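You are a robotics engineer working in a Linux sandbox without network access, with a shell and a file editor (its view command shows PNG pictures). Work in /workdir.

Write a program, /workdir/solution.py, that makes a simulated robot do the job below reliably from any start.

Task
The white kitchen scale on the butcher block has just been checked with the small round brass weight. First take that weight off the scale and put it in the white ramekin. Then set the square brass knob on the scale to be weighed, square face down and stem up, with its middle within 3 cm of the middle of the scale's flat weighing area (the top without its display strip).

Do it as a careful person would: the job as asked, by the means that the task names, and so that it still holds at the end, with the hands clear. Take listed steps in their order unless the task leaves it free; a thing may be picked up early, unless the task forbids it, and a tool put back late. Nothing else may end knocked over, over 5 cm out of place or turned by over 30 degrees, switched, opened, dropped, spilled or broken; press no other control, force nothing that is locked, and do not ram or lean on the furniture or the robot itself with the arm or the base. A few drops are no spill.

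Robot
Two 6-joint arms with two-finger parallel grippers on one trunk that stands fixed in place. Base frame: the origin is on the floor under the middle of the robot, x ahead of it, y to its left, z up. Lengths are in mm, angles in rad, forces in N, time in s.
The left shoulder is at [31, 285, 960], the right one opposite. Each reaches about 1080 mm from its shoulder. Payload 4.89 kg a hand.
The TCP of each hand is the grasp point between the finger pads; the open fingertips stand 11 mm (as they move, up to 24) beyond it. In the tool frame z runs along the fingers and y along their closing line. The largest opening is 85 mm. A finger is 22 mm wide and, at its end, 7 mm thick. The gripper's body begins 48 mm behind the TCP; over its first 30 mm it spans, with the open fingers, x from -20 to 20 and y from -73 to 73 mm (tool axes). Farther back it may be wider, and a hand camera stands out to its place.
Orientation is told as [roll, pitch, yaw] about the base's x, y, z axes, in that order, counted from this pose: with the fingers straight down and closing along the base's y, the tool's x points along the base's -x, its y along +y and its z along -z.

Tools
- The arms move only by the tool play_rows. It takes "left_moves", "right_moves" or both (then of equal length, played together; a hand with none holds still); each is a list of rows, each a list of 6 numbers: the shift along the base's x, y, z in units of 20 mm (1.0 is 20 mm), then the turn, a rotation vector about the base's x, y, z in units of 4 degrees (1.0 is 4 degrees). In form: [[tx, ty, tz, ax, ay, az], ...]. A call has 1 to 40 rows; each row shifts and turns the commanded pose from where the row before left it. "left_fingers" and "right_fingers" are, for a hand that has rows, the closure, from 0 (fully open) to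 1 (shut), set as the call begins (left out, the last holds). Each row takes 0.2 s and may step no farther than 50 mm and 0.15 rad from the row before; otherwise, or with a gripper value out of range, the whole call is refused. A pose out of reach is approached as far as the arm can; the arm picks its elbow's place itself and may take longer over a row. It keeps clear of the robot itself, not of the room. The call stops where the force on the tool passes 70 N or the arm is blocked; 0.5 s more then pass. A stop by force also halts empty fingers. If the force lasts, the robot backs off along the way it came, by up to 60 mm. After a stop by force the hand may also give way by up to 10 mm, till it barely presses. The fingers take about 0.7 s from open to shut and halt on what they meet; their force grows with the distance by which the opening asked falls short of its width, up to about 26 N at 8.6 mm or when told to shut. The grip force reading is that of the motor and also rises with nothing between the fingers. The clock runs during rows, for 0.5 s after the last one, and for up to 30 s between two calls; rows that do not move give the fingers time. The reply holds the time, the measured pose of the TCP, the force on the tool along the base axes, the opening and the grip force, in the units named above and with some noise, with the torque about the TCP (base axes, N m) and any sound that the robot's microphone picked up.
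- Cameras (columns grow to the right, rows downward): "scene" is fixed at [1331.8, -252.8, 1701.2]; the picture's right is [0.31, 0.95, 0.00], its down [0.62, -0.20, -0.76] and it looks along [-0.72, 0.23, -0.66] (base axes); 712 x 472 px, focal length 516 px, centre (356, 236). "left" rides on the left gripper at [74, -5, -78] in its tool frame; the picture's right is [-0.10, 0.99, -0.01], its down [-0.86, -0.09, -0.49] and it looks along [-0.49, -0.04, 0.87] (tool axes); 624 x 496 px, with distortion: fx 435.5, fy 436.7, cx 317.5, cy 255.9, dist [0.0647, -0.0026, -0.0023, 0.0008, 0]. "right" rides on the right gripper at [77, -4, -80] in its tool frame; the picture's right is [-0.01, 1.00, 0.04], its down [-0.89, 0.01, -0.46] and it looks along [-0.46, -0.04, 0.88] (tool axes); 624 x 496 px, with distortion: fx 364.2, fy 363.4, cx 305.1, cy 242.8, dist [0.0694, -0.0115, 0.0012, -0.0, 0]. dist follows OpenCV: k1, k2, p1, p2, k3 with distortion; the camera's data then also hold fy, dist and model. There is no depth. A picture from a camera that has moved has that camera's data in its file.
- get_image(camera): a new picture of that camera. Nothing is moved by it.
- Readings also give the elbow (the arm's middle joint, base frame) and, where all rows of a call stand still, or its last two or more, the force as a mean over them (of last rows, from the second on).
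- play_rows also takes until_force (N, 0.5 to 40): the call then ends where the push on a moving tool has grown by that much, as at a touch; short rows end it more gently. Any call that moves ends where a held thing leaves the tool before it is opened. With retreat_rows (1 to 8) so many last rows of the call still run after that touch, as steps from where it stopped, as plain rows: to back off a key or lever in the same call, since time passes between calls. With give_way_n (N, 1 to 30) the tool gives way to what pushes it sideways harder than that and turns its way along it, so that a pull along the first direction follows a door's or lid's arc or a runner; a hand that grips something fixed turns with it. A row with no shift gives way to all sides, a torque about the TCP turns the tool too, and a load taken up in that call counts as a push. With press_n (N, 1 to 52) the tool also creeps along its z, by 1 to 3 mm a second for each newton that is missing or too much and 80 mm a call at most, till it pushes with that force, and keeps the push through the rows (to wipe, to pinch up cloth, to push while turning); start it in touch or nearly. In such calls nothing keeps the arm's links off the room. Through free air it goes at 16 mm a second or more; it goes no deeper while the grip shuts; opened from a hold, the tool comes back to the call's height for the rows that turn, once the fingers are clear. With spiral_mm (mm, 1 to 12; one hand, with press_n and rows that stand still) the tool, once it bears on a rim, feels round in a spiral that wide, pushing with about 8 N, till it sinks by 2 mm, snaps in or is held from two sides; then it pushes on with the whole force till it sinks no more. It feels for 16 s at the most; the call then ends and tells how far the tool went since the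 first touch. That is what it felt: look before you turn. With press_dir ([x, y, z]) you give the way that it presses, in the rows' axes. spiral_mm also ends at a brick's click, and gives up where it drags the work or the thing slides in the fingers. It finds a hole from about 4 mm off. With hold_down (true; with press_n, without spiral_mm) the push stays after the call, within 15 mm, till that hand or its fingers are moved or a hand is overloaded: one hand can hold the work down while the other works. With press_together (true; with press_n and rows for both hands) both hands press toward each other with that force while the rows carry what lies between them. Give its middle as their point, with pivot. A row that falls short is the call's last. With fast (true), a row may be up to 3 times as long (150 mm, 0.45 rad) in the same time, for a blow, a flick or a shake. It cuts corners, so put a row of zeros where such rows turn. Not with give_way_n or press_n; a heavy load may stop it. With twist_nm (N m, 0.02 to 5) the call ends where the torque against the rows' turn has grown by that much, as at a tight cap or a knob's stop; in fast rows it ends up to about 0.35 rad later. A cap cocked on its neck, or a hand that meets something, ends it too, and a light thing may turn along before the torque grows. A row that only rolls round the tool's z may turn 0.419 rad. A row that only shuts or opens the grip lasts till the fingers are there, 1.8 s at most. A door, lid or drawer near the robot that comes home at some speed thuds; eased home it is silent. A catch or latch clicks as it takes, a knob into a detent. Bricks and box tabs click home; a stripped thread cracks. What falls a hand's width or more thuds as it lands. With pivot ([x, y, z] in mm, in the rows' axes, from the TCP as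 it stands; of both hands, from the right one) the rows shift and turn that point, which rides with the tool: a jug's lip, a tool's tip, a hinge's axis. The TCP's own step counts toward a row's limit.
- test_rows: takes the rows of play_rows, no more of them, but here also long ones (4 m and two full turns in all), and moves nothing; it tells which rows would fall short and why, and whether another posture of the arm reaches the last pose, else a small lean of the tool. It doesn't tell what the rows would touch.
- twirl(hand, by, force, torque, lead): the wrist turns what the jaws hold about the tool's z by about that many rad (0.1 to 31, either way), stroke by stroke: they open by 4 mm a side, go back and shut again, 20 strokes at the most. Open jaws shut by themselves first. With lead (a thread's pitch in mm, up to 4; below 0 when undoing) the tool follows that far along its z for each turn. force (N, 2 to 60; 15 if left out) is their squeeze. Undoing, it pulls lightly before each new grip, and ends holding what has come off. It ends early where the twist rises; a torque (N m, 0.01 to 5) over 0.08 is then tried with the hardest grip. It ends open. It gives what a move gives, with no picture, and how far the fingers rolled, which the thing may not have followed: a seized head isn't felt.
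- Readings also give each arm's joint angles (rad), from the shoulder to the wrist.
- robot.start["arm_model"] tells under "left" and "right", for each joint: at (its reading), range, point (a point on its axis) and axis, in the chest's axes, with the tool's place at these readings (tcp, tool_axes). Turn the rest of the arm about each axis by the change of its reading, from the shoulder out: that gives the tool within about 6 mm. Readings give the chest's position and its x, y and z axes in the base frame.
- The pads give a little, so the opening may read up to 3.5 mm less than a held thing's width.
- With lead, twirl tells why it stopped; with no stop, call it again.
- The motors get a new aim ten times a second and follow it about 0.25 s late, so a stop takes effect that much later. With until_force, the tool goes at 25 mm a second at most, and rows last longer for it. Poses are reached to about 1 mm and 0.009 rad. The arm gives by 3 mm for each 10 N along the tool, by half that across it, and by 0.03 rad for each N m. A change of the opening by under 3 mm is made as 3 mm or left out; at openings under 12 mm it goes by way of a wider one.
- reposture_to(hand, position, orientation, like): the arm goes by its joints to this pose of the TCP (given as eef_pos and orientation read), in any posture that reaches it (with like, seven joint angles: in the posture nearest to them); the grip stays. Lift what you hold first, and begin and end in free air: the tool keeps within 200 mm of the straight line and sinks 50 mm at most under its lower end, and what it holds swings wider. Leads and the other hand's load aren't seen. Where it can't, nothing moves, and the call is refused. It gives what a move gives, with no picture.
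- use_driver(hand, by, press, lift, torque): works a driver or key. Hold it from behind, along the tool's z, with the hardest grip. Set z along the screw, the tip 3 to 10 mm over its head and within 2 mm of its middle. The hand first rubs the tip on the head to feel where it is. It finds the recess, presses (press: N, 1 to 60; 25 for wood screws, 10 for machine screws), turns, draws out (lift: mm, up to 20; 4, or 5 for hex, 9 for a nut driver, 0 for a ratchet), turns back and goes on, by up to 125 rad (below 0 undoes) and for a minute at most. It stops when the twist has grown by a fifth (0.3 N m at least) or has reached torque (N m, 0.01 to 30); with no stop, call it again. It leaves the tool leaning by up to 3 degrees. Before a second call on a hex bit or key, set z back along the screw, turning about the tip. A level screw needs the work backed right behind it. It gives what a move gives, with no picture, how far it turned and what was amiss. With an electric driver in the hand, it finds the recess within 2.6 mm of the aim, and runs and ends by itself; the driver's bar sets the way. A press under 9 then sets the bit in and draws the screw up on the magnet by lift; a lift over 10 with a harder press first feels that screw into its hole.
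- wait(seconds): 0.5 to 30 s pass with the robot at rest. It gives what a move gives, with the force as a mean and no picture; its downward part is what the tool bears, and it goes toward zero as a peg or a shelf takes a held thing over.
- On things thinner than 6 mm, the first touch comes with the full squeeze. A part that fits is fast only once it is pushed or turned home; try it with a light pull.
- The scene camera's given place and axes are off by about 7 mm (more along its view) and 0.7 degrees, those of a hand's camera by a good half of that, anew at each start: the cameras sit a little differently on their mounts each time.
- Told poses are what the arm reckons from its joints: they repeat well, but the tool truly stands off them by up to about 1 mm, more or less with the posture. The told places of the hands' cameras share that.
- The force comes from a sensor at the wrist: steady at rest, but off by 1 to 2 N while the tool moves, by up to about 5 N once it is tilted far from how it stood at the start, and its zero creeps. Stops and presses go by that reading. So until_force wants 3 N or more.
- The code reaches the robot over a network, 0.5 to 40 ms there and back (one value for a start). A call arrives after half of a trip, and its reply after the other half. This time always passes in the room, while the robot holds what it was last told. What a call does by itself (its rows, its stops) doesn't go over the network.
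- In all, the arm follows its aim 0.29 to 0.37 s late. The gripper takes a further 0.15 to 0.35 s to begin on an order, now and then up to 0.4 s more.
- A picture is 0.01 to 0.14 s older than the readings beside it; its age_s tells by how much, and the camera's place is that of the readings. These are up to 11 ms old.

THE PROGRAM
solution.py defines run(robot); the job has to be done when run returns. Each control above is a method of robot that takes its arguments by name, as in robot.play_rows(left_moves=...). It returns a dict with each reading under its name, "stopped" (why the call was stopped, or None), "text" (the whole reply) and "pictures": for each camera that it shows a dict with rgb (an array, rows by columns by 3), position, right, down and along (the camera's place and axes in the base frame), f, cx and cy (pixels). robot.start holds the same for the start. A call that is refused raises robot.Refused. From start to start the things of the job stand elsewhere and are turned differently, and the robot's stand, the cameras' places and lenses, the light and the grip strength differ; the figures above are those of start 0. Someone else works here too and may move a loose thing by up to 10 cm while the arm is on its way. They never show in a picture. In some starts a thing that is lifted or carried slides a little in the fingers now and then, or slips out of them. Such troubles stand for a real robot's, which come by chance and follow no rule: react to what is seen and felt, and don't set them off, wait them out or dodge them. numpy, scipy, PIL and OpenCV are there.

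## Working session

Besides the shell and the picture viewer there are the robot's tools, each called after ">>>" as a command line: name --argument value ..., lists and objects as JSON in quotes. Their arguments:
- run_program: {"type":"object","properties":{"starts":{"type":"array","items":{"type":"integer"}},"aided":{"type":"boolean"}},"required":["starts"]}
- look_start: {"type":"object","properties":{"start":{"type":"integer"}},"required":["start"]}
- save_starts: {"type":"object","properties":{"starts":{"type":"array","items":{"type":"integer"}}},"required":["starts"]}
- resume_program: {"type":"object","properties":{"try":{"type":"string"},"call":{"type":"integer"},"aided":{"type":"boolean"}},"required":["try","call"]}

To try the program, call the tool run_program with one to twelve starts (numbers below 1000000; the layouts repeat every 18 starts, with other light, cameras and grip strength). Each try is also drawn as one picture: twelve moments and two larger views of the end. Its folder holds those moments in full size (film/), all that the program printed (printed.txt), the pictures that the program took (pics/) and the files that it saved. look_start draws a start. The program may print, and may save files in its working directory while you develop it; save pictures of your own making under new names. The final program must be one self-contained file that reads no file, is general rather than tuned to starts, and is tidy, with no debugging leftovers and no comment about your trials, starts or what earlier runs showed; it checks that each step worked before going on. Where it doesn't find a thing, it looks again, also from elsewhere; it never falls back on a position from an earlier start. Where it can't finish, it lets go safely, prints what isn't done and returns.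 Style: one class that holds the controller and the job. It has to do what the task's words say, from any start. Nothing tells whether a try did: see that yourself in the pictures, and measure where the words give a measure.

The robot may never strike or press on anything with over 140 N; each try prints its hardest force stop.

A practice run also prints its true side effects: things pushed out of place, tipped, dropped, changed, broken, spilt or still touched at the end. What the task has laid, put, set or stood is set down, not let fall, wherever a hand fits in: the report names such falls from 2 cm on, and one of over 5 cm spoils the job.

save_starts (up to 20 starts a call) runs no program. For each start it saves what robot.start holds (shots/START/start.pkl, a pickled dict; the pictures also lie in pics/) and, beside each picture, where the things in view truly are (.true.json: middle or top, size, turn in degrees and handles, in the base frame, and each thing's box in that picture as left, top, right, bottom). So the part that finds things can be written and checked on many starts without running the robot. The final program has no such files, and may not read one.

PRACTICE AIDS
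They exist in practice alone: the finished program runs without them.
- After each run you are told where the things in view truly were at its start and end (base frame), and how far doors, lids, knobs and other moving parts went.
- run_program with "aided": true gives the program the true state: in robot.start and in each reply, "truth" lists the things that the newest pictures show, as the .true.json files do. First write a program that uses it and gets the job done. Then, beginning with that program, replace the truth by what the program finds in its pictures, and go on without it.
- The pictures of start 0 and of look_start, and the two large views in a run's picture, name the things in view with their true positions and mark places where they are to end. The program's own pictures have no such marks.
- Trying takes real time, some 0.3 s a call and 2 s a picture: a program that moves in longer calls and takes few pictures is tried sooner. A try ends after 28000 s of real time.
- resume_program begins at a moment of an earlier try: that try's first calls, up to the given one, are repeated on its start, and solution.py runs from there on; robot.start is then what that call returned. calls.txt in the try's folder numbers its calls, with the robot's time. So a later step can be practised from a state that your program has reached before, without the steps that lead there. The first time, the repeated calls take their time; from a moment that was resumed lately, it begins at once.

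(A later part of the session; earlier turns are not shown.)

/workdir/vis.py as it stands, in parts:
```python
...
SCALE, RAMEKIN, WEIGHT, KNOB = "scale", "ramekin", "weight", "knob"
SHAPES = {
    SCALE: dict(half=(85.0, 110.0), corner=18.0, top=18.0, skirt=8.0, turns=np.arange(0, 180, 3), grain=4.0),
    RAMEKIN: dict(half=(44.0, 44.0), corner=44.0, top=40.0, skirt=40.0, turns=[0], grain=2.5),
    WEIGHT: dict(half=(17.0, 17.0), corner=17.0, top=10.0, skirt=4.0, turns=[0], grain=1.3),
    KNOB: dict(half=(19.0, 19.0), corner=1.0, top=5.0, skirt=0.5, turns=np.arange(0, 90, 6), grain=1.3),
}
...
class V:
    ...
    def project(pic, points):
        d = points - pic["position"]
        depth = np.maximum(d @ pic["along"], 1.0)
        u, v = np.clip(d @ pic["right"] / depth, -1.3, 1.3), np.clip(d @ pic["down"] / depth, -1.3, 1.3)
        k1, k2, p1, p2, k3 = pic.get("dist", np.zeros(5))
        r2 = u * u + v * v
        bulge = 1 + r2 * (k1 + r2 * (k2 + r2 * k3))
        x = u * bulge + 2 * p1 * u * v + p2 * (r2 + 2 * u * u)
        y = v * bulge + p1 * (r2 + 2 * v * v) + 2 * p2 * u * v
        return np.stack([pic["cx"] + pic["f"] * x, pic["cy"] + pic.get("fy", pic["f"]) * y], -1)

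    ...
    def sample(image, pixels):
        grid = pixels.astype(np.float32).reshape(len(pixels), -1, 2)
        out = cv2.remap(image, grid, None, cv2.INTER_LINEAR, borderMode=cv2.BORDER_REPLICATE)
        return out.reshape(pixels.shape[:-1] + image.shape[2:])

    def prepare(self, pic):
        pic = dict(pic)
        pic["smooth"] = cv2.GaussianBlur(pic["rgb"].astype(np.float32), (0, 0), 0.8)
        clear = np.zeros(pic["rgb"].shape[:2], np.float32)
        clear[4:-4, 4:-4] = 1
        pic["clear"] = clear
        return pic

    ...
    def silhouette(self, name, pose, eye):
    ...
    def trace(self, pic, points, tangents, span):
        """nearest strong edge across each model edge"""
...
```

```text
truly, at the start (base frame, mm): small brass weight middle [781.0, 100.0, 1062.0], turned -18.0 degrees; ramekin middle [964.0, 285.0, 1059.0], turned 174.0 degrees; square brass knob middle [764.0, -232.0, 1053.0], turned 71.0 degrees; kitchen scale pan top [823.0, 64.0, 1057.0], turned 81.0 degrees
truly, at the end (base frame, mm): small brass weight middle [968.0, 284.0, 1051.0], turned -3.0 degrees; ramekin middle [964.0, 285.0, 1059.0], turned 174.0 degrees; square brass knob middle [824.0, 63.0, 1071.0], turned 89.0 degrees; kitchen scale pan top [823.0, 64.0, 1057.0], turned 81.0 degrees
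truly, parts that move: kitchen scale tare button slides from 0 (shut) to 2 (open) mm: -0 at the start, -0 to -0 on the way, -0 at the end; microwave door turns from 0 (shut) to 88 (open) degrees: 0 at the start, 0 to 0 on the way, 0 at the end; microwave time dial turns from 0 (shut) to 240 (open) degrees: -0 at the start, -0 to -0 on the way, -0 at the end; microwave stop button slides from 0 (shut) to 2 (open) mm: -0 at the start, -0 to -0 on the way, -0 at the end; microwave start button slides from 0 (shut) to 2 (open) mm: -0 at the start, -0 to -0 on the way, -0 at the end
0.6, 0.1, 1.8] open 33.5 21.3 q 0.494,2.808 slack 29 stopped in row 10 (left hand): the force on the tool changed by as much as was asked; the  []
  fingers 39.7 0.1 [0.9, -0.2, 1.2]
  41.7 left [ 955.  288. 1126.] err [-0.1  0.8  0.2] F [1.1, -0.2, 1.0] open 39.7 0.0 q 0.382,2.805 slack 14  []
  43.6 left [ 944.  294. 1154.] err [ 0.1 -0.2 -0.3] F [2.0, -0.8, 1.9] open 84.9 0.1 q 0.738,2.805 slack 54  []
{'name': 'small brass weight', 'centre': [968.0, 284.0, 1051.0], 'size': [34.0, 34.0, 11.0], 'yaw': -3.0, 'tilt': 0, 'foot_top_z': [1046.0, 1057.0]} [ 968.14224437  283.61503961 1046.        ]
  47.1 left [ 390.  420. 1270.] err [-0.4  0.  -0.7] F [0.1, -0.1, -0.1] open 84.9 0.1 q 1.539,2.553 slack 229  []
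knob right 20
  50.4 right [ 723. -249. 1167.] err [-0.  -0.4 -0.1] F [-1.4, 0.6, 0.8] open 85.2 0.1 q 1.52,2.721 slack 225  []
  52.4 right [ 746. -240. 1116.] err [ 0.2 -0.2  0. ] F [-0.4, 0.4, 0.6] open 36.3 0.1 q 1.395,2.744 slack 190  []
  56.3 right [ 760. -234. 1074.] err [-0.1 -0.6  0.2] F [-0.5, 0.5, 0.3] open 36.3 0.0 q 1.431,2.761 slack 199  []
  fingers 12.1 21.5 [-0.5, 0.4, 0.6]
  59.7 right [ 760. -234. 1107.] err [ 0.2 -0.2  0.1] F [-0.5, 0.7, -0.3] open 12.1 20.8 q 1.365,2.752 slack 182  []
{'name': 'square brass knob', 'centre': [764.0, -233.0, 1086.0], 'size': [38.0, 38.0, 29.0], 'yaw': 72.0, 'tilt': 0, 'foot_top_z': [1072.0, 1101.0], 'handles': [[764.0, -233.0, 1076.0]]}
  63.8 right [ 820.   61. 1107.] err [-0.8 -0.3 -0.2] F [-0.4, 0.4, -0.4] open 12.1 20.7 q 0.515,2.808 slack 27  []
{'name': 'square brass knob', 'centre': [823.0, 63.0, 1086.0], 'size': [38.0, 38.0, 29.0], 'yaw': 89.0, 'tilt': 0, 'foot_top_z': [1072.0, 1101.0], 'handles': [[823.0, 63.0, 1076.0]]}
  67.2 right [ 820.   61. 1087.] err [ 0.8 -0.3  5.1] F [-1.0, 0.0, 0.7] open 12.1 21.0 q 0.572,2.8 slack 35 stopped in row 14 (right hand): the force on the tool changed by as much as was asked; the []
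  fingers 34.1 0.1 [-1.0, 0.0, 0.8]
  71.0 right [ 812.   54. 1145.] err [-0.7 -0.1 -0.3] F [-0.5, 0.4, 0.0] open 34.1 0.1 q 0.426,2.796 slack 18  []
  72.8 right [ 789.   27. 1165.] err [-0.   0.3  0.2] F [-0.9, 0.8, 0.8] open 85.2 0.0 q 0.904,2.793 slack 82  []
{'name': 'square brass knob', 'centre': [824.0, 63.0, 1071.0], 'size': [38.0, 38.0, 29.0], 'yaw': 89.0, 'tilt': 0, 'foot_top_z': [1057.0, 1086.0], 'handles': [[824.0, 63.0, 1061.0]]} [ 823.   64. 1057.]
  76.5 right [ 390. -420. 1270.] err [ 0.2  1.3 -0.1] F [0.0, 0.4, -0.3] open 85.2 0.0 q 1.539,2.548 slack 229  []

start 9: the program ran to its end; ended at 84 s after 55 calls; force stops 0; side effects: none; picture: runs/008_start9/film.png
truly, at the start (base frame, mm): small brass weight middle [843.0, 324.0, 1048.0], turned 160.0 degrees; ramekin middle [831.0, 456.0, 1045.0], turned 147.0 degrees; square brass knob middle [606.0, 201.0, 1039.0], turned 153.0 degrees; kitchen scale pan top [824.0, 287.0, 1042.0], turned 79.0 degrees
truly, at the end (base frame, mm): small brass weight middle [832.0, 455.0, 1037.0], turned 162.0 degrees; ramekin middle [831.0, 456.0, 1045.0], turned 147.0 degrees; square brass knob middle [825.0, 287.0, 1057.0], turned 160.0 degrees; kitchen scale pan top [824.0, 287.0, 1042.0], turned 79.0 degrees
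truly, parts that move: kitchen scale tare button slides from 0 (shut) to 2 (open) mm: -0 at the start, -0 to -0 on the way, -0 at the end; microwave door turns from 0 (shut) to 88 (open) degrees: 0 at the start, 0 to 0 on the way, 0 at the end; microwave time dial turns from 0 (shut) to 240 (open) degrees: -0 at the start, -0 to -0 on the way, -0 at the end
0, 0.8, 2.6]
  55.8 left [ 606.  201. 1089.] err [ 0.   0.2 -1.1] F [-0.7, 0.0, -1.2] open 12.0 30.5 q 1.491,2.735 slack 216  []
{'name': 'square brass knob', 'centre': [604.0, 201.0, 1071.0], 'size': [38.0, 38.0, 29.0], 'yaw': 148.0, 'tilt': 0, 'foot_top_z': [1056.0, 1085.0], 'handles': [[604.0, 201.0, 1060.0]]}
  57.8 left [ 824.  287. 1089.] err [-117.4  -46.2   -0.5] F [-0.8, 0.0, -0.3] open 0.0 24.6 q 1.218,2.752 slack 56 stopped in row 6 (left hand): the held thing left the tool; the commanded pose is now the  []
{'name': 'square brass knob', 'centre': [662.0, 225.0, 1039.0], 'size': [38.0, 38.0, 29.0], 'yaw': 152.0, 'tilt': 0, 'foot_top_z': [1024.0, 1053.0], 'handles': [[662.0, 225.0, 1028.0]]}
LOST
knob left 0
  59.7 left [ 610.  222. 1154.] err [0.2 0.1 0. ] F [0.1, 0.3, -1.9] open 85.2 0.2 q 1.808,2.698 slack 312  []
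  61.6 left [ 662.  225. 1101.] err [-0.3 -0.3  0. ] F [-0.6, 0.4, -0.5] open 36.8 0.1 q 1.325,2.756 slack 172  []
  65.7 left [ 662.  225. 1056.] err [-0.4 -0.4  0. ] F [-0.5, 0.2, -0.3] open 36.8 0.0 q 1.422,2.756 slack 198  []
  fingers 12.0 30.9 [-0.9, -0.2, -0.2]
  69.5 left [ 662.  225. 1089.] err [ 0.3 -0.1  0.2] F [-0.3, 0.2, -1.3] open 12.0 31.1 q 1.349,2.756 slack 179  []
{'name': 'square brass knob', 'centre': [662.0, 224.0, 1072.0], 'size': [38.0, 38.0, 29.0], 'yaw': 152.0, 'tilt': 0, 'foot_top_z': [1057.0, 1086.0], 'handles': [[662.0, 224.0, 1061.0]]}
  72.2 left [ 824.  287. 1089.] err [ 0.3  0.4 -0.2] F [-0.7, -0.1, -0.6] open 12.0 30.8 q 0.747,2.796 slack 56  []
{'name': 'square brass knob', 'centre': [824.0, 287.0, 1071.0], 'size': [38.0, 38.0, 29.0], 'yaw': 160.0, 'tilt': 0, 'foot_top_z': [1057.0, 1086.0], 'handles': [[824.0, 287.0, 1061.0]]}
  75.5 left [ 824.  287. 1069.] err [0.4 0.5 5.2] F [-0.3, 0.6, 0.2] open 12.0 31.4 q 0.796,2.793 slack 66 stopped in row 14 (left hand): the force on the tool changed by as much as was asked; the  []
  fingers 33.6 0.0 [-0.4, 0.8, -0.2]
  79.1 left [ 824.  287. 1129.] err [-0.6 -0.4 -0.3] F [-0.3, 0.1, -1.0] open 33.6 0.0 q 0.602,2.787 slack 36  []
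  81.0 left [ 769.  291. 1152.] err [-0.  -0.1  0.4] F [-0.6, -0.3, -2.2] open 85.2 0.0 q 1.45,2.766 slack 205  []
{'name': 'square brass knob', 'centre': [825.0, 287.0, 1057.0], 'size': [38.0, 38.0, 29.0], 'yaw': 160.0, 'tilt': 0, 'foot_top_z': [1042.0, 1071.0], 'handles': [[825.0, 287.0, 1046.0]]} [ 824.  287. 1042.]
  83.9 left [ 390.  420. 1270.] err [ 0.5 -0.1 -0.4] F [-0.2, 0.1, -0.5] open 85.2 0.0 q 1.538,2.555 slack 229  []

start 10: the program ran to its end; ended at 86 s after 53 calls; force stops 0; side effects: none; picture: runs/008_start10/film.png
truly, at the start (base frame, mm): small brass weight middle [808.0, -212.0, 1045.0], turned 84.0 degrees; ramekin middle [636.0, -145.0, 1042.0], turned -108.0 degrees; square brass knob middle [983.0, -471.0, 1036.0], turned -35.0 degrees; kitchen scale pan top [853.0, -260.0, 1040.0], turned 86.0 degrees; microwave time dial middle [576.0, -392.0, 864.0], turned to -0.0 degrees (shut 0.0, open 240.0)
truly, at the end (base frame, mm): small brass weight middle [636.0, -145.0, 1034.0], turned 92.0 degrees; ramekin middle [636.0, -145.0, 1042.0], turned -108.0 degrees; square brass knob middle [854.0, -260.0, 1054.0], turned -18.0 degrees; kitchen scale pan top [853.0, -260.0, 1040.0], turned 86.0 degrees; microwave time dial middle [576.0, -392.0, 864.0], turned to -0.0 degrees (shut 0.0, open 240.0)
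truly, parts that move: microwave time dial turns from 0 (shut) to 240 (open) degrees: -0 at the start, -0 to -0 on the way, -0 at the end; microwave door turns from 0 (shut) to 88 (open) degrees: 0 at the start, 0 to 0 on the way, 0 at the end; kitchen scale tare button slides from 0 (shut) to 2 (open) mm: -0 at the start, -0 to -0 on the way, -0 at the end; microwave stop button slides from 0 (shut) to 2 (open) mm: -0 at the start, -0 to -0 on the way, -0 at the end; microwave start button slides from 0 (shut) to 2 (open) mm: -0 at the start, -0 to -0 on the way, -0 at the end
9  []
knob right 20
  49.1 right [ 954. -472. 1151.] err [ 0.5  0.2 -0.1] F [1.2, -0.7, 0.3] open 85.1 0.1 q 0.707,2.794 slack 53  []
  51.1 right [ 964. -473. 1099.] err [-0.6  0.1  0. ] F [1.1, -0.4, 0.1] open 36.5 0.1 q 0.513,2.805 slack 25  []
  55.2 right [ 979. -471. 1057.] err [ 0.6 -0.4  0.6] F [0.7, -0.1, 0.3] open 36.5 0.1 q 0.508,2.812 slack 28  []
  fingers 0.0 27.8 [0.9, -0.2, 0.5]
  58.9 right [ 979. -471. 1090.] err [ 0.  -0.3  0. ] F [0.7, -0.2, -0.5] open 0.0 27.5 q 0.374,2.803 slack 15  []
{'name': 'square brass knob', 'centre': [1032.0, -496.0, 1036.0], 'size': [38.0, 38.0, 29.0], 'yaw': -34.0, 'tilt': 0, 'foot_top_z': [1022.0, 1051.0], 'handles': [[1032.0, -496.0, 1026.0]]}
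LOST
knob right 30
  60.4 right [ 991. -522. 1148.] err [0.1 0.2 0.6] F [1.0, -0.1, -0.1] open 85.1 0.1 q 0.611,2.822 slack 37  []
  62.5 right [1003. -499. 1096.] err [ 0.2  0.2 -0.3] F [1.0, -0.7, 0.5] open 36.5 0.1 q 0.539,2.819 slack 30  []
  66.4 right [1026. -497. 1057.] err [-0.3 -0.8 -0.3] F [1.0, 0.1, 0.2] open 36.5 0.2 q 0.473,2.822 slack 23  []
  fingers 12.2 37.3 [1.0, -0.4, 0.4]
  70.0 right [1026. -497. 1090.] err [ 0.6 -0.3  0.1] F [1.6, -0.3, -0.7] open 12.2 38.3 q 0.319,2.822 slack 11  []
{'name': 'square brass knob', 'centre': [1033.0, -496.0, 1070.0], 'size': [38.0, 38.0, 29.0], 'yaw': -34.0, 'tilt': 0, 'foot_top_z': [1055.0, 1084.0], 'handles': [[1033.0, -496.0, 1059.0]]}
  74.0 right [ 847. -262. 1090.] err [ 0.  0. -0.] F [1.1, -0.3, -0.7] open 12.2 38.1 q 1.299,2.794 slack 165  []
{'name': 'square brass knob', 'centre': [853.0, -260.0, 1070.0], 'size': [38.0, 38.0, 29.0], 'yaw': -19.0, 'tilt': 1, 'foot_top_z': [1055.0, 1084.0], 'handles': [[853.0, -260.0, 1059.0]]}
  77.4 right [ 847. -262. 1070.] err [0.5 0.  4.7] F [1.1, -0.1, 0.3] open 12.2 37.9 q 1.323,2.787 slack 174 stopped in row 14 (right hand): the force on the tool changed by as much as was asked; the []
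  fingers 33.6 0.1 [1.2, -0.3, 0.3]
  81.2 right [ 833. -268. 1126.] err [ 0.2 -1.  -0.9] F [1.7, -0.4, -0.2] open 33.6 0.1 q 1.283,2.777 slack 162  []
  83.0 right [ 824. -278. 1149.] err [-0.3  0.5  0.7] F [1.3, -0.2, -0.2] open 85.1 0.0 q 1.265,2.763 slack 159  []
{'name': 'square brass knob', 'centre': [854.0, -260.0, 1054.0], 'size': [38.0, 38.0, 29.0], 'yaw': -18.0, 'tilt': 0, 'foot_top_z': [1040.0, 1069.0], 'handles': [[854.0, -260.0, 1044.0]]} [ 853. -260. 1040.]
  86.1 right [ 390. -420. 1270.] err [ 0.   0.7 -0.7] F [0.3, -0.2, 0.2] open 85.1 0.1 q 1.539,2.548 slack 229  []

start 11: the program ran to its end; ended at 94 s after 62 calls; force stops 0; side effects: none; picture: runs/008_start11/film.png
truly, at the start (base frame, mm): small brass weight middle [859.0, -135.0, 1063.0], turned -4.0 degrees; ramekin middle [642.0, -13.0, 1060.0], turned 14.0 degrees; square brass knob middle [633.0, -363.0, 1054.0], turned -120.0 degrees; kitchen scale pan top [850.0, -202.0, 1057.0], turned 86.0 degrees; microwave time dial middle [575.0, -332.0, 881.0], turned to -0.0 degrees (shut 0.0, open 240.0)
truly, at the end (base frame, mm): small brass weight middle [644.0, -11.0, 1052.0], turned 11.0 degrees; ramekin middle [642.0, -13.0, 1060.0], turned 14.0 degrees; square brass knob middle [851.0, -203.0, 1072.0], turned -108.0 degrees; kitchen scale pan top [850.0, -202.0, 1057.0], turned 86.0 degrees; microwave time dial middle [575.0, -332.0, 881.0], turned to -0.0 degrees (shut 0.0, open 240.0); right front burner knob middle [587.0, 506.0, 885.0], turned to -0.0 degrees (shut 0.0, open 160.0)
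truly, parts that move: microwave time dial turns from 0 (shut) to 240 (open) degrees: -0 at the start, -0 to -0 on the way, -0 at the end; right front burner knob turns from 0 (shut) to 160 (open) degrees: -0 at the start, -0 to -0 on the way, -0 at the end; microwave door turns from 0 (shut) to 88 (open) degrees: 0 at the start, 0 to 0 on the way, 0 at the end; kitchen scale tare button slides from 0 (shut) to 2 (open) mm: -0 at the start, -0 to -0 on the way, -0 at the end; microwave stop button slides from 0 (shut) to 2 (open) mm: -0 at the start, -0 to -0 on the way, -0 at the end; microwave start button slides from 0 (shut) to 2 (open) mm: -0 at the start, -0 to -0 on the way, -0 at the end
 1.824,2.621 slack 317  []
  60.3 right [ 627. -365. 1117.] err [ 0.1  0.9 -0.5] F [0.0, -0.1, 0.3] open 35.6 0.1 q 1.559,2.716 slack 234  []
  64.2 right [ 631. -364. 1072.] err [-1.  -0.4  0. ] F [0.0, -0.6, 0.2] open 35.6 0.0 q 1.642,2.716 slack 260  []
  fingers 12.0 27.5 [0.1, -0.6, 0.1]
  67.4 right [ 631. -364. 1105.] err [-0.3 -0.  -0.7] F [0.0, -0.1, -1.1] open 0.0 22.5 q 1.571,2.717 slack 239 stopped in row 5 (right hand): the held thing left the tool; the commanded pose is now the []
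{'name': 'square brass knob', 'centre': [632.0, -364.0, 1054.0], 'size': [38.0, 38.0, 29.0], 'yaw': -118.0, 'tilt': 0, 'foot_top_z': [1039.0, 1068.0], 'handles': [[632.0, -364.0, 1043.0]]}
LOST
knob right 5
  69.1 right [ 621. -382. 1174.] err [-0.5 -0.4 -0.5] F [0.7, 0.3, -1.0] open 84.8 0.0 q 1.812,2.628 slack 311  []
  70.8 right [ 627. -365. 1117.] err [-0.1  0.2  0.4] F [0.3, -0.1, 0.3] open 35.9 0.1 q 1.553,2.712 slack 234  []
  74.9 right [ 631. -364. 1072.] err [-0.4  0.6  0.1] F [-0.1, -0.5, 0.0] open 35.9 0.1 q 1.644,2.717 slack 260  []
  fingers 12.0 27.5 [-0.1, -0.4, -0.3]
  78.5 right [ 631. -364. 1105.] err [-0.1  0.3  0.2] F [0.7, -0.1, -1.9] open 12.0 27.9 q 1.571,2.723 slack 239  []
{'name': 'square brass knob', 'centre': [632.0, -364.0, 1087.0], 'size': [38.0, 38.0, 29.0], 'yaw': -118.0, 'tilt': 0, 'foot_top_z': [1072.0, 1101.0], 'handles': [[632.0, -364.0, 1076.0]]}
  82.2 right [ 849. -202. 1105.] err [ 0.5 -0.5  0.1] F [-0.4, -0.3, -0.9] open 12.0 27.6 q 0.564,2.787 slack 33  []
{'name': 'square brass knob', 'centre': [850.0, -203.0, 1087.0], 'size': [38.0, 38.0, 29.0], 'yaw': -108.0, 'tilt': 0, 'foot_top_z': [1072.0, 1101.0], 'handles': [[850.0, -203.0, 1076.0]]}
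  85.5 right [ 849. -202. 1085.] err [ 0.7 -0.8  5.4] F [-0.2, -0.3, 0.9] open 12.0 27.9 q 0.623,2.796 slack 42 stopped in row 14 (right hand): the force on the tool changed by as much as was asked; the []
  fingers 33.5 0.0 [-0.1, -0.1, -0.2]
  89.0 right [ 847. -204. 1145.] err [-0.9 -0.3 -0.7] F [0.0, 0.0, -0.2] open 33.5 0.1 q 0.396,2.796 slack 15  []
  90.7 right [ 832. -227. 1172.] err [ 0.4 -0.1  0.6] F [0.6, 0.0, -1.0] open 85.3 0.0 q 1.145,2.761 slack 130  []
{'name': 'square brass knob', 'centre': [851.0, -203.0, 1072.0], 'size': [38.0, 38.0, 29.0], 'yaw': -108.0, 'tilt': 0, 'foot_top_z': [1057.0, 1086.0], 'handles': [[851.0, -203.0, 1061.0]]} [ 850. -202. 1057.]
  93.8 right [ 390. -420. 1270.] err [ 0.7  0.4 -0.3] F [0.6, 0.4, -0.1] open 85.3 0.1 q 1.538,2.55 slack 229  []

start 12: the program ran to its end; ended at 72 s after 44 calls; force stops 0; side effects: none; picture: runs/008_start12/film.png
truly, at the start (base frame, mm): small brass weight middle [773.0, 58.0, 1048.0], turned 56.0 degrees; ramekin middle [827.0, 202.0, 1045.0], turned -162.0 degrees; square brass knob middle [790.0, -188.0, 1039.0], turned 89.0 degrees; kitchen scale pan top [776.0, -11.0, 1043.0], turned 83.0 degrees
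truly, at the end (base frame, mm): small brass weight middle [827.0, 201.0, 1037.0], turned 67.0 degrees; ramekin middle [827.0, 202.0, 1045.0], turned -162.0 degrees; square brass knob middle [776.0, -11.0, 1057.0], turned 101.0 degrees; kitchen scale pan top [776.0, -11.0, 1043.0], turned 83.0 degrees
truly, parts that move: kitchen scale tare button slides from 0 (shut) to 2 (open) mm: -0 at the start, -0 to -0 on the way, -0 at the end; microwave door turns from 0 (shut) to 88 (open) degrees: 0 at the start, 0 to 0 on the way, 0 at the end; right front burner knob turns from 0 (shut) to 160 (open) degrees: -0 at the start, -0 to -0 on the way, -0 at the end; microwave time dial turns from 0 (shut) to 240 (open) degrees: -0 at the start, -0 to -0 on the way, -0 at the end; microwave stop button slides from 0 (shut) to 2 (open) mm: -0 at the start, -0 to -0 on the way, -0 at the end; microwave start button slides from 0 (shut) to 2 (open) mm: -0 at the start, -0 to -0 on the way, -0 at the end
] err [ 0.  -0.4  5.3] F [0.4, 0.0, 1.0] open 34.0 23.8 q 0.717,2.803 slack 54 stopped in row 10 (left hand): the force on the tool changed by as much as was asked; the  []
  fingers 39.7 0.0 [0.3, 0.5, 0.3]
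  40.0 left [ 827.  202. 1111.] err [ 0.  -0.4 -0.2] F [0.3, 0.1, -0.2] open 39.7 0.1 q 0.51,2.803 slack 26  []
  41.9 left [ 766.  217. 1139.] err [-0.1  0.3 -0.1] F [1.4, -0.5, -0.8] open 85.3 0.1 q 1.429,2.766 slack 201  []
{'name': 'small brass weight', 'centre': [827.0, 201.0, 1037.0], 'size': [34.0, 34.0, 11.0], 'yaw': 67.0, 'tilt': 0, 'foot_top_z': [1032.0, 1043.0]} [ 827.  202. 1032.]
  44.8 left [ 390.  420. 1270.] err [ 0.3 -0.3  0. ] F [0.8, -0.4, 0.4] open 85.3 0.0 q 1.538,2.545 slack 229  []
knob right 5
  48.3 right [ 749. -198. 1155.] err [-0.5  0.8 -0.7] F [-0.4, -0.4, -0.2] open 85.3 0.0 q 1.436,2.756 slack 201  []
  50.0 right [ 786. -190. 1103.] err [-0.1 -0.1  0.1] F [-0.4, 0.0, 0.3] open 36.5 0.2 q 0.923,2.779 slack 85  []
  54.1 right [ 789. -188. 1058.] err [-0.1 -0.7  0.8] F [0.2, 0.3, 0.4] open 36.5 0.1 q 1.016,2.782 slack 103  []
  fingers 11.9 23.2 [-0.1, 0.2, 0.3]
  57.7 right [ 789. -188. 1091.] err [-0.4  0.  -0.2] F [-0.3, 0.0, -1.1] open 11.9 23.6 q 0.927,2.782 slack 87  []
{'name': 'square brass knob', 'centre': [790.0, -187.0, 1071.0], 'size': [38.0, 38.0, 29.0], 'yaw': 89.0, 'tilt': 1, 'foot_top_z': [1057.0, 1086.0], 'handles': [[790.0, -187.0, 1061.0]]}
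  60.4 right [ 775.  -12. 1091.] err [-0.4 -0.3 -0.3] F [0.2, -0.3, -0.6] open 11.9 23.9 q 0.595,2.793 slack 35  []
{'name': 'square brass knob', 'centre': [776.0, -11.0, 1071.0], 'size': [38.0, 38.0, 29.0], 'yaw': 102.0, 'tilt': 0, 'foot_top_z': [1057.0, 1086.0], 'handles': [[776.0, -11.0, 1061.0]]}
  63.5 right [ 775.  -12. 1071.] err [-0.1  0.1  5.8] F [0.2, 0.3, 1.1] open 11.9 23.8 q 0.646,2.793 slack 44 stopped in row 13 (right hand): the force on the tool changed by as much as was asked; the []
  fingers 33.5 0.1 [0.1, 0.3, 0.8]
  67.1 right [ 773.  -13. 1131.] err [-0.2 -0.4 -0.8] F [0.3, 0.4, -0.1] open 33.5 0.0 q 0.421,2.8 slack 18  []
  68.8 right [ 737.  -39. 1153.] err [ 0.1 -0.5  0.8] F [0.2, 0.5, -0.3] open 84.8 0.0 q 1.258,2.772 slack 157  []
{'name': 'square brass knob', 'centre': [776.0, -11.0, 1057.0], 'size': [38.0, 38.0, 29.0], 'yaw': 101.0, 'tilt': 0, 'foot_top_z': [1043.0, 1072.0], 'handles': [[776.0, -11.0, 1047.0]]} [ 776.  -11. 1043.]
  72.1 right [ 390. -420. 1270.] err [0.3 1.4 0.2] F [0.3, 0.6, 0.3] open 84.8 0.1 q 1.536,2.55 slack 229  []

start 16: the program ran to its end; ended at 100 s after 64 calls; force stops 0; side effects: none; picture: runs/008_start16/film.png
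truly, at the start (base frame, mm): small brass weight middle [825.0, -55.0, 1053.0], turned 69.0 degrees; ramekin middle [1011.0, 212.0, 1050.0], turned -121.0 degrees; square brass knob middle [809.0, -399.0, 1044.0], turned -62.0 degrees; kitchen scale pan top [872.0, -30.0, 1048.0], turned 97.0 degrees
truly, at the end (base frame, mm): small brass weight middle [1019.0, 209.0, 1042.0], turned 85.0 degrees; ramekin middle [1011.0, 212.0, 1050.0], turned -121.0 degrees; square brass knob middle [873.0, -30.0, 1062.0], turned -43.0 degrees; kitchen scale pan top [872.0, -30.0, 1048.0], turned 97.0 degrees
truly, parts that move: microwave time dial turns from 0 (shut) to 240 (open) degrees: -0 at the start, -0 to -0 on the way, -0 at the end; kitchen scale tare button slides from 0 (shut) to 2 (open) mm: -0 at the start, -0 to -0 on the way, -0 at the end; microwave door turns from 0 (shut) to 88 (open) degrees: 0 at the start, 0 to 0 on the way, 0 at the end; microwave stop button slides from 0 (shut) to 2 (open) mm: -0 at the start, -0 to -0 on the way, -0 at the end; microwave start button slides from 0 (shut) to 2 (open) mm: -0 at the start, -0 to -0 on the way, -0 at the end
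71.8 right [ 805. -401. 1098.] err [-0.3  0.4 -0.2] F [-0.3, 0.4, -1.2] open 11.5 21.6 q 1.312,2.758 slack 169  []
{'name': 'square brass knob', 'centre': [809.0, -400.0, 1077.0], 'size': [38.0, 38.0, 29.0], 'yaw': -67.0, 'tilt': 0, 'foot_top_z': [1062.0, 1092.0], 'handles': [[809.0, -400.0, 1066.0]]}
  73.2 right [ 869.  -32. 1098.] err [ -49.6 -285.6    0.3] F [-0.6, -0.5, 0.0] open 0.0 17.1 q 1.239,2.787 slack 33 stopped in row 5 (right hand): the held thing left the tool; the commanded pose is now the []
{'name': 'square brass knob', 'centre': [815.0, -364.0, 1044.0], 'size': [38.0, 38.0, 29.0], 'yaw': -64.0, 'tilt': 0, 'foot_top_z': [1030.0, 1059.0], 'handles': [[815.0, -364.0, 1034.0]]}
LOST
knob right 20
  74.7 right [ 797. -360. 1159.] err [ 0.1 -0.4 -0.1] F [-0.4, 0.7, -0.2] open 85.2 0.0 q 1.379,2.77 slack 186  []
  76.0 right [ 796. -369. 1107.] err [-0.8  0.5 -0.4] F [0.0, 0.2, 0.4] open 36.0 0.1 q 1.316,2.751 slack 171  []
  80.0 right [ 811. -365. 1065.] err [-0.1 -0.5 -0.1] F [-0.5, -0.2, -0.7] open 36.0 0.0 q 1.346,2.765 slack 179  []
  fingers 11.5 21.1 [-0.2, -0.5, -0.2]
  83.5 right [ 811. -365. 1098.] err [-0.2 -0.2  0.2] F [0.2, 0.8, -1.3] open 11.5 21.9 q 1.29,2.765 slack 162  []
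{'name': 'square brass knob', 'centre': [815.0, -365.0, 1077.0], 'size': [38.0, 38.0, 29.0], 'yaw': -64.0, 'tilt': 0, 'foot_top_z': [1063.0, 1092.0], 'handles': [[816.0, -365.0, 1067.0]]}
  87.9 right [ 869.  -32. 1098.] err [ 0.2 -0.2 -0.1] F [0.0, -0.5, -1.6] open 11.5 22.4 q 0.571,2.808 slack 33  []
{'name': 'square brass knob', 'centre': [873.0, -30.0, 1077.0], 'size': [38.0, 38.0, 29.0], 'yaw': -43.0, 'tilt': 0, 'foot_top_z': [1062.0, 1092.0], 'handles': [[873.0, -30.0, 1067.0]]}
  91.1 right [ 869.  -32. 1078.] err [ 0.4 -0.1  4.9] F [-0.2, 0.1, 0.6] open 11.5 21.9 q 0.621,2.808 slack 42 stopped in row 14 (right hand): the force on the tool changed by as much as was asked; the []
  fingers 34.1 0.1 [0.1, 0.2, 0.4]
  94.7 right [ 860.  -38. 1136.] err [-0.3  0.1  0.1] F [-0.3, 0.1, -0.8] open 34.1 0.1 q 0.503,2.805 slack 25  []
  96.7 right [ 846.  -42. 1157.] err [0.3 0.2 0.4] F [-0.2, -0.4, -0.6] open 85.2 0.1 q 0.841,2.801 slack 72  []
{'name': 'square brass knob', 'centre': [873.0, -30.0, 1062.0], 'size': [38.0, 38.0, 29.0], 'yaw': -43.0, 'tilt': 0, 'foot_top_z': [1048.0, 1077.0], 'handles': [[873.0, -30.0, 1052.0]]} [ 872.  -30. 1048.]
  100.4 right [ 390. -420. 1270.] err [-0.3  0.7  0.4] F [0.8, 0.1, 0.2] open 85.2 0.0 q 1.539,2.555 slack 229  []
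```

```bash
cd /workdir; for f in runs/00[78]_*/printed.txt; do grep -B2 -E "LOST|MOVED" $f | grep -E "name|MOVED" | cut -c1-140 | sed "s|^|${f:9:7} |"; done
cat > data.py <<'E'
import pickle,glob,numpy as np
NM={'scale':'kitchen scale pan','ramekin':'ramekin','weight':'small brass weight','knob':'square brass knob'}
def spin(y): return np.array([[np.cos(y),-np.sin(y),0],[np.sin(y),np.cos(y),0],[0,0,1]])
def truth(things):
    T={x['name']:x for x in things};o={}
    for k,n in NM.items():
        if n not in T: continue
        t=T[n];yaw=np.radians(t['yaw'])
        if k=='scale': o[k]=np.r_[np.array(t['top'])-spin(yaw)@[0,18,18],yaw]
        else: o[k]=np.r_[t['centre'][:2],t['foot_top_z'][0],yaw]
    return o
def runs(pat='runs/00[78]_*'):
    for d in sorted(glob.glob(pat)):
        st,log=pickle.load(open(d+'/log.pkl','rb'))
        yield d,st,log
E
cat > t2.py <<'E'
from data import *
from vis import *
from scipy.spatial.transform import Rotation
v=V();t=[]
for d,st,log in list(runs())[:6]:
    r=[r for r in log if r['tag']=='look scale'][0]
    h=list(r['pictures'])[0];pic=v.prepare(r['pictures'][h]);s=r['state']
    if not t: print([k for k in r if k not in('state','truth')])
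    R=Rotation.from_euler('xyz',s[h+'_orientation']).as_matrix()@np.diag([-1.,1,-1]);p=np.array(s[h+'_eef_pos']);w=s[h+'_opening']/2
    im=cv2.resize((255*(pic['rgb'][:,:,::-1]/255)**.7).astype(np.uint8),None,fx=2.4,fy=2.4,interpolation=cv2.INTER_CUBIC)
    for sg in(1,-1):
        P=np.array([[-11,w,-26.5],[-11,w,11],[11,w,11],[11,w+7.5,11],[11,w+7.5,-26.5],[11,w,-26.5],[11,w,11]])*[1,sg,1]
        px=v.project(pic,P@R.T+p)
        cv2.polylines(im,[np.rint((px+.5)*2.4).astype(np.int32)],False,(0,0,255),1)
    t.append(im[640:])
cv2.imwrite('pics/m.png',np.vstack(t[:3]))
E
python t2.py
```

```text
start13 MOVED
start10 {'name': 'square brass knob', 'centre': [1032.0, -496.0, 1036.0], 'size': [38.0, 38.0, 29.0], 'yaw': -34.0, 'tilt': 0, 'foot_top_z': [1022.0
start11 {'name': 'square brass knob', 'centre': [632.0, -364.0, 1054.0], 'size': [38.0, 38.0, 29.0], 'yaw': -119.0, 'tilt': 0, 'foot_top_z': [1039.0
start11 {'name': 'square brass knob', 'centre': [632.0, -364.0, 1054.0], 'size': [38.0, 38.0, 29.0], 'yaw': -118.0, 'tilt': 0, 'foot_top_z': [1039.0
start16 {'name': 'square brass knob', 'centre': [809.0, -400.0, 1044.0], 'size': [38.0, 38.0, 29.0], 'yaw': -67.0, 'tilt': 0, 'foot_top_z': [1030.0,
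start16 {'name': 'square brass knob', 'centre': [815.0, -364.0, 1044.0], 'size': [38.0, 38.0, 29.0], 'yaw': -64.0, 'tilt': 0, 'foot_top_z': [1030.0,
start3/ MOVED
start3/ MOVED
start36 MOVED
start36 MOVED
start36 {'name': 'square brass knob', 'centre': [750.0, -136.0, 1039.0], 'size': [38.0, 38.0, 29.0], 'yaw': -23.0, 'tilt': 0, 'foot_top_z': [1024.0,
start5/ MOVED
start5/ MOVED
start6/ {'name': 'square brass knob', 'centre': [690.0, -610.0, 1052.0], 'size': [38.0, 38.0, 29.0], 'yaw': -81.0, 'tilt': 0, 'foot_top_z': [1038.0,
start9/ {'name': 'square brass knob', 'centre': [662.0, 225.0, 1039.0], 'size': [38.0, 38.0, 29.0], 'yaw': 152.0, 'tilt': 0, 'foot_top_z': [1024.0, 
['stopped', 'text', 'taken', 'pictures', 'tag']
```

View /workdir/pics/m.png

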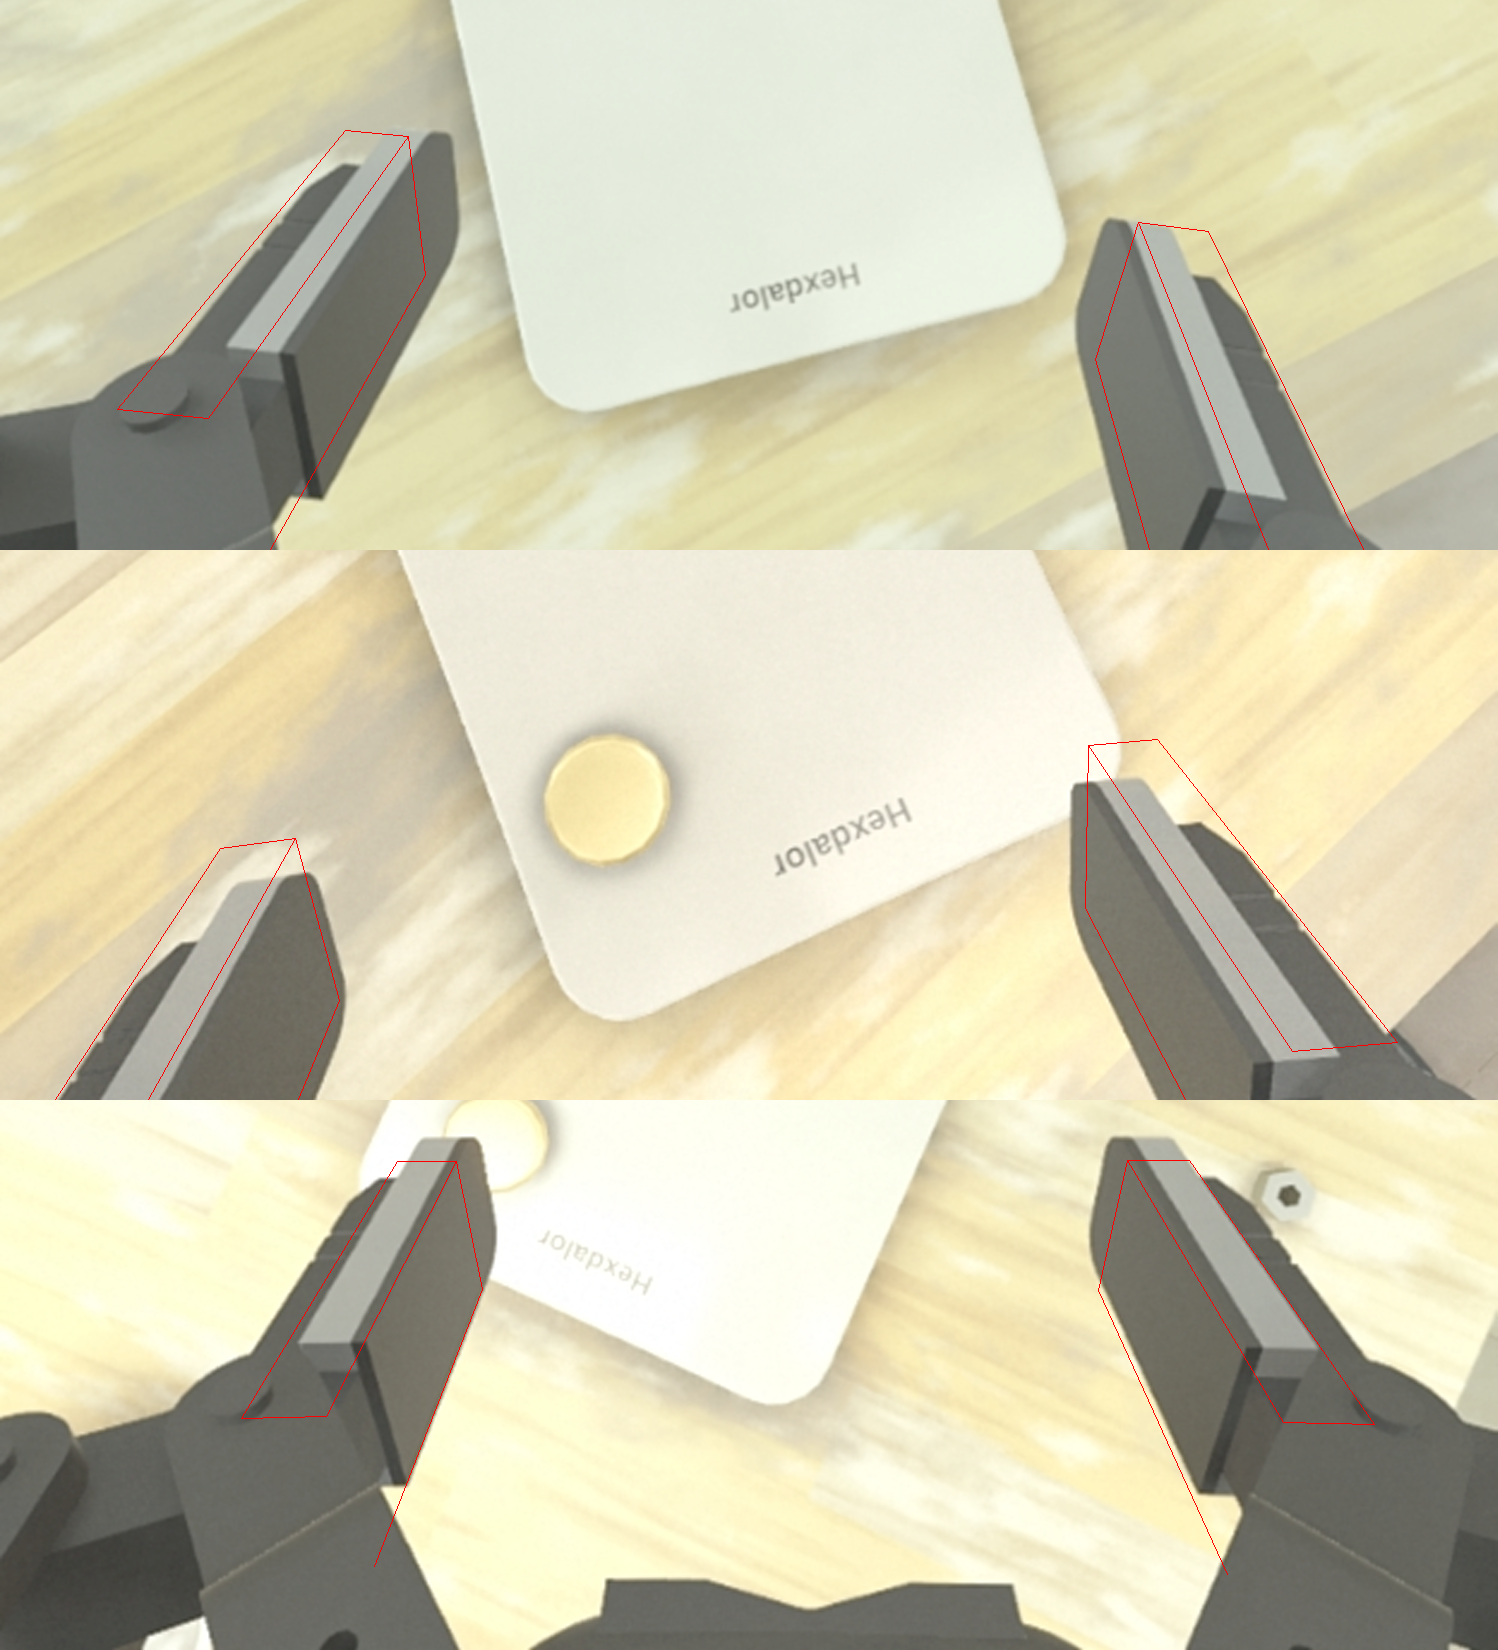

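```bash
cd /workdir; cat > t3.py <<'E'
from data import *
import vis
from vis import *
from scipy.spatial.transform import Rotation
np.set_printoptions(precision=2,suppress=True,linewidth=200)
v=V()
G=dict(a=-1.5,b=1.0,c=5.,dt=0.,L=33.,hw=11.,s_a=85,s_b=110,s_r=18,s_sk=8,w_r=17,w_top=10,w_sk=4,k_a=19,k_top=5,k_sk=.5,st_r=6,r_r=44,r_top=40)
keys=list(G);g=np.array([G[k] for k in keys],float)
def tip(o): return np.sqrt(57.5 ** 2 - (o / 2 - 5.7) ** 2) - 33
def finger(o,G):
    w=o/2;t=tip(o)+G['dt'];h=G['hw'];a,b,c=w+G['a'],w+G['b'],w+G['c']
    E=[((9,a,t),(-6,a,t),10),((-h,a,t-5),(-h,a,t-30),12),((h,b,t-30),(h,b,t-3),10),((h,c,t-14),(h,c,t-30),6),((h,c-1,t),(h,a+.5,t),6),((h,c-.7,t-G['L']),(h,b+.7,t-G['L']),4)]
    P=np.vstack([np.linspace(p,q,n) for p,q,n in E]);T=np.vstack([np.tile(np.subtract(q,p)/np.linalg.norm(np.subtract(q,p)),(n,1)) for p,q,n in E])
    return np.vstack([P,P*[1,-1,1]]),np.vstack([T,-T*[1,-1,1]])
def setG(g):
    G=dict(zip(keys,g))
    SHAPES[SCALE].update(half=(G['s_a'],G['s_b']),corner=G['s_r'],skirt=G['s_sk'])
    SHAPES[WEIGHT].update(half=(G['w_r'],)*2,corner=G['w_r'],skirt=G['w_sk'],top=G['w_top'])
    SHAPES[KNOB].update(half=(G['k_a'],)*2,skirt=G['k_sk'],top=G['k_top'])
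    SHAPES[RAMEKIN].update(half=(G['r_r'],)*2,corner=G['r_r'],skirt=G['r_top'],top=G['r_top'])
    vis.STEM_RADIUS=G['st_r'];return G
def corr(pic,R,x):
    q=dict(pic);q['position']=pic['position']+R@x[:3];M=Rotation.from_rotvec(R@x[3:]*.002).as_matrix()
    for k in('right','down','along'): q[k]=M@pic[k]
    return q
def model(it,g):
    G=setG(g);P,T=finger(it['o'],G);out=[(P@it['R'].T+it['p'],T@it['R'].T)]
    for n in it['names']:
        po=it['T'][n];l,t=v.silhouette(n,po,it['pic']['position']);S=spin(po[3]);out.append((l@S.T+po[:3],t@S.T))
    return out
cams=[]
for d,st,log in runs():
    for h in('left','right'):
        its=[]
        for r in log:
            k,*n=r['tag'].split()
            if h not in r['pictures'] or k not in('look','hover','check'): continue
            s=r['state'];R=Rotation.from_euler('xyz',s[h+'_orientation']).as_matrix()@np.diag([-1.,1,-1])
            if k=='check': n=n+[SCALE if n[0]==KNOB else RAMEKIN]
            T=truth(r['truth'])
            its.append(dict(pic=v.prepare(r['pictures'][h]),R=R,p=np.array(s[h+'_eef_pos']),o=s[h+'_opening'],T=T,names=[x for x in n if x in T]))
        if not its: continue
        it=its[0];P,T=model(it,g)[0];pic=it['pic']
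        px=v.project(pic,P);al=v.project(pic,P+T)-px;al/=np.linalg.norm(al,axis=1,keepdims=True);ac=al[:,::-1]*[-1,1]
        sh=np.stack(np.meshgrid(*[np.arange(-15,15.1,1.25)]*3),-1).reshape(-1,3)
        px=v.project(pic,P[None]-(sh@it['R'].T)[:,None]);L=cv2.GaussianBlur(np.log(pic['smooth'].mean(2)+10),(0,0),1.5)
        c=np.tanh(3*(v.sample(L,px+3*ac)-v.sample(L,px-3*ac))).mean(1)
        cams.append(dict(n=d[9:]+h,its=its,x=np.r_[sh[np.argmax(c)],0,0,0],c=(c.max(),c.min()),x0=sh[np.argmax(c)]))
g0=g.copy()
for span in (7,6,5,4,3,3,2.5,2.5):
    N=len(g)+6*len(cams);H=np.zeros((N,N));B=np.zeros(N);res=[]
    for ci,c in enumerate(cams):
        idx=np.r_[np.arange(len(g)),len(g)+6*ci+np.arange(6)]
        for it in c['its']:
            pic=corr(it['pic'],it['R'],c['x']);M=model(it,g);e=1e-4
            Md=[model(it,g+e*np.eye(len(g))[j]) for j in range(len(g))]
            for m,(P,T) in enumerate(M):
                if any(len(x[m][0])!=len(P) for x in Md): continue
                px,ac,miss,stg=v.trace(pic,P,T,span)
                ok=v.sample(pic['clear'],px)>.5
                if m: ok&=v.sample(cv2.erode(pic['smooth'].mean(2),np.ones((15,15))),px)>.55*np.median(pic['smooth'])
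                elif it['o']<80: continue
                w=ok*stg/(stg+5)/(1+(3*miss/span)**2)
                J=[np.sum((v.project(pic,x[m][0])-px)*ac,1)/e for x in Md]+[np.sum((v.project(corr(it['pic'],it['R'],c['x']+e*np.eye(6)[j]),P)-px)*ac,1)/e for j in range(6)]
                J=np.array(J);H[np.ix_(idx,idx)]+=J*w@J.T;B[idx]+=J@(w*miss);res+=list(np.abs(miss[ok]))
    x=np.r_[g-g0,np.concatenate([c['x'] for c in cams])];pr=1.0
    dx=np.linalg.solve(H+pr*np.eye(N),B-pr*x);g=g+dx[:len(g)]
    for ci,c in enumerate(cams): c['x']=c['x']+dx[len(g)+6*ci:][:6]
    print(span,np.median(res))
print({k:round(float(x),2) for k,x in zip(keys,g)})
for c in cams: print(c['n'],c['x0'],c['x'],np.round(c['c'],2))
X=np.array([c['x'] for c in cams]);print(X.mean(0),X.std(0))
E
time python t3.py
```

```text
7 2.25
6 0.75
5 0.5
4 0.5
3 0.5
3 0.5
2.5 0.5
2.5 0.5
{'a': -0.55, 'b': 2.54, 'c': 7.73, 'dt': -1.69, 'L': 34.85, 'hw': 9.58, 's_a': 84.62, 's_b': 109.34, 's_r': 20.16, 's_sk': 8.0, 'w_r': 16.53, 'w_top': 9.01, 'w_sk': 6.92, 'k_a': 18.67, 'k_top': 6.23, 'k_sk': 7.72, 'st_r': 5.7, 'r_r': 44.93, 'r_top': 40.59}
start13left [ 3.75  0.   -5.  ] [ 6.4  -1.   -9.87  1.66 -4.41 -5.15] [ 0.59 -0.26]
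start13right [-1.25  2.5   2.5 ] [-0.24  2.91 -3.61  2.65  3.74 -1.3 ] [ 0.65 -0.28]
start19left [3.75 0.   1.25] [ 4.73  0.87 -3.31  1.55 -0.39 -0.17] [ 0.58 -0.2 ]
start19right [ 0.   -1.25 10.  ] [-0.34 -0.44  5.25  5.55  0.02 -2.34] [ 0.67 -0.22]
start10right [-1.25 -1.25 -2.5 ] [-0.38 -0.08 -8.16  1.93  1.25  0.44] [ 0.65 -0.25]
start11right [ 3.75 -1.25  0.  ] [ 4.28 -0.52 -6.14 -1.86  4.96  1.19] [ 0.53 -0.29]
start12left [-6.25  1.25 12.5 ] [-4.77  0.35  7.75  1.62 -2.13 -0.8 ] [ 0.6  -0.21]
start12right [2.5 0.  0. ] [ 4.76 -0.49 -4.23 -2.26 -4.11  1.39] [ 0.75 -0.27]
start16left [2.5  2.5  3.75] [ 3.65  1.98 -1.97 -1.91 -0.44 -4.84] [ 0.7  -0.26]
start16right [ 3.75 -1.25  6.25] [ 6.11 -2.71  0.83 -6.32 -0.85 -0.73] [ 0.81 -0.25]
start2left [ 1.25 -1.25  7.5 ] [ 3.49 -0.89  0.63  1.84  0.9  -0.3 ] [ 0.51 -0.26]
start2right [1.25 1.25 8.75] [ 2.08  2.08  5.21  1.69 -3.29 -0.73] [ 0.58 -0.2 ]
start3left [-2.5   3.75 -1.25] [-1.03  4.14 -5.11  0.12 -1.13 -0.05] [ 0.65 -0.21]
start3right [-1.25  1.25  5.  ] [ 0.6   1.47  0.57  0.16 -0.7   0.67] [ 0.57 -0.19]
start36right [ 6.25 -2.5  -2.5 ] [ 6.65 -3.15 -7.34  1.3   2.42 -1.28] [ 0.55 -0.21]
start5left [-2.5 -2.5 12.5] [-0.83 -3.03  8.36 -3.58  0.12 -0.92] [ 0.47 -0.16]
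start5right [ 1.25 -3.75  3.75] [ 3.44 -3.17 -2.33 -0.9  -1.14  1.71] [ 0.69 -0.26]
start6right [-5.   0.  12.5] [-4.18  0.45  7.61  1.06  2.38  1.47] [ 0.69 -0.2 ]
start7right [-6.25  0.    5.  ] [-4.6   1.07 -0.34 -0.14 -1.56  2.31] [ 0.65 -0.26]
start8left [-6.25 -3.75  1.25] [-4.53 -3.34 -4.1  -1.66 -0.53  2.9 ] [ 0.76 -0.25]
start8right [-3.75  0.   10.  ] [-3.37  0.22  5.44 -5.42  0.83  1.48] [ 0.65 -0.22]
start9left [-1.25 -3.75  7.5 ] [ 0.01 -4.89  2.51 -6.23 -1.81  0.14] [ 0.74 -0.23]
[ 1.   -0.37 -0.56 -0.42 -0.27 -0.22] [3.7  2.23 5.32 2.95 2.27 1.97]
real	0m24.815s
user	0m24.287s
sys	0m0.824s
```

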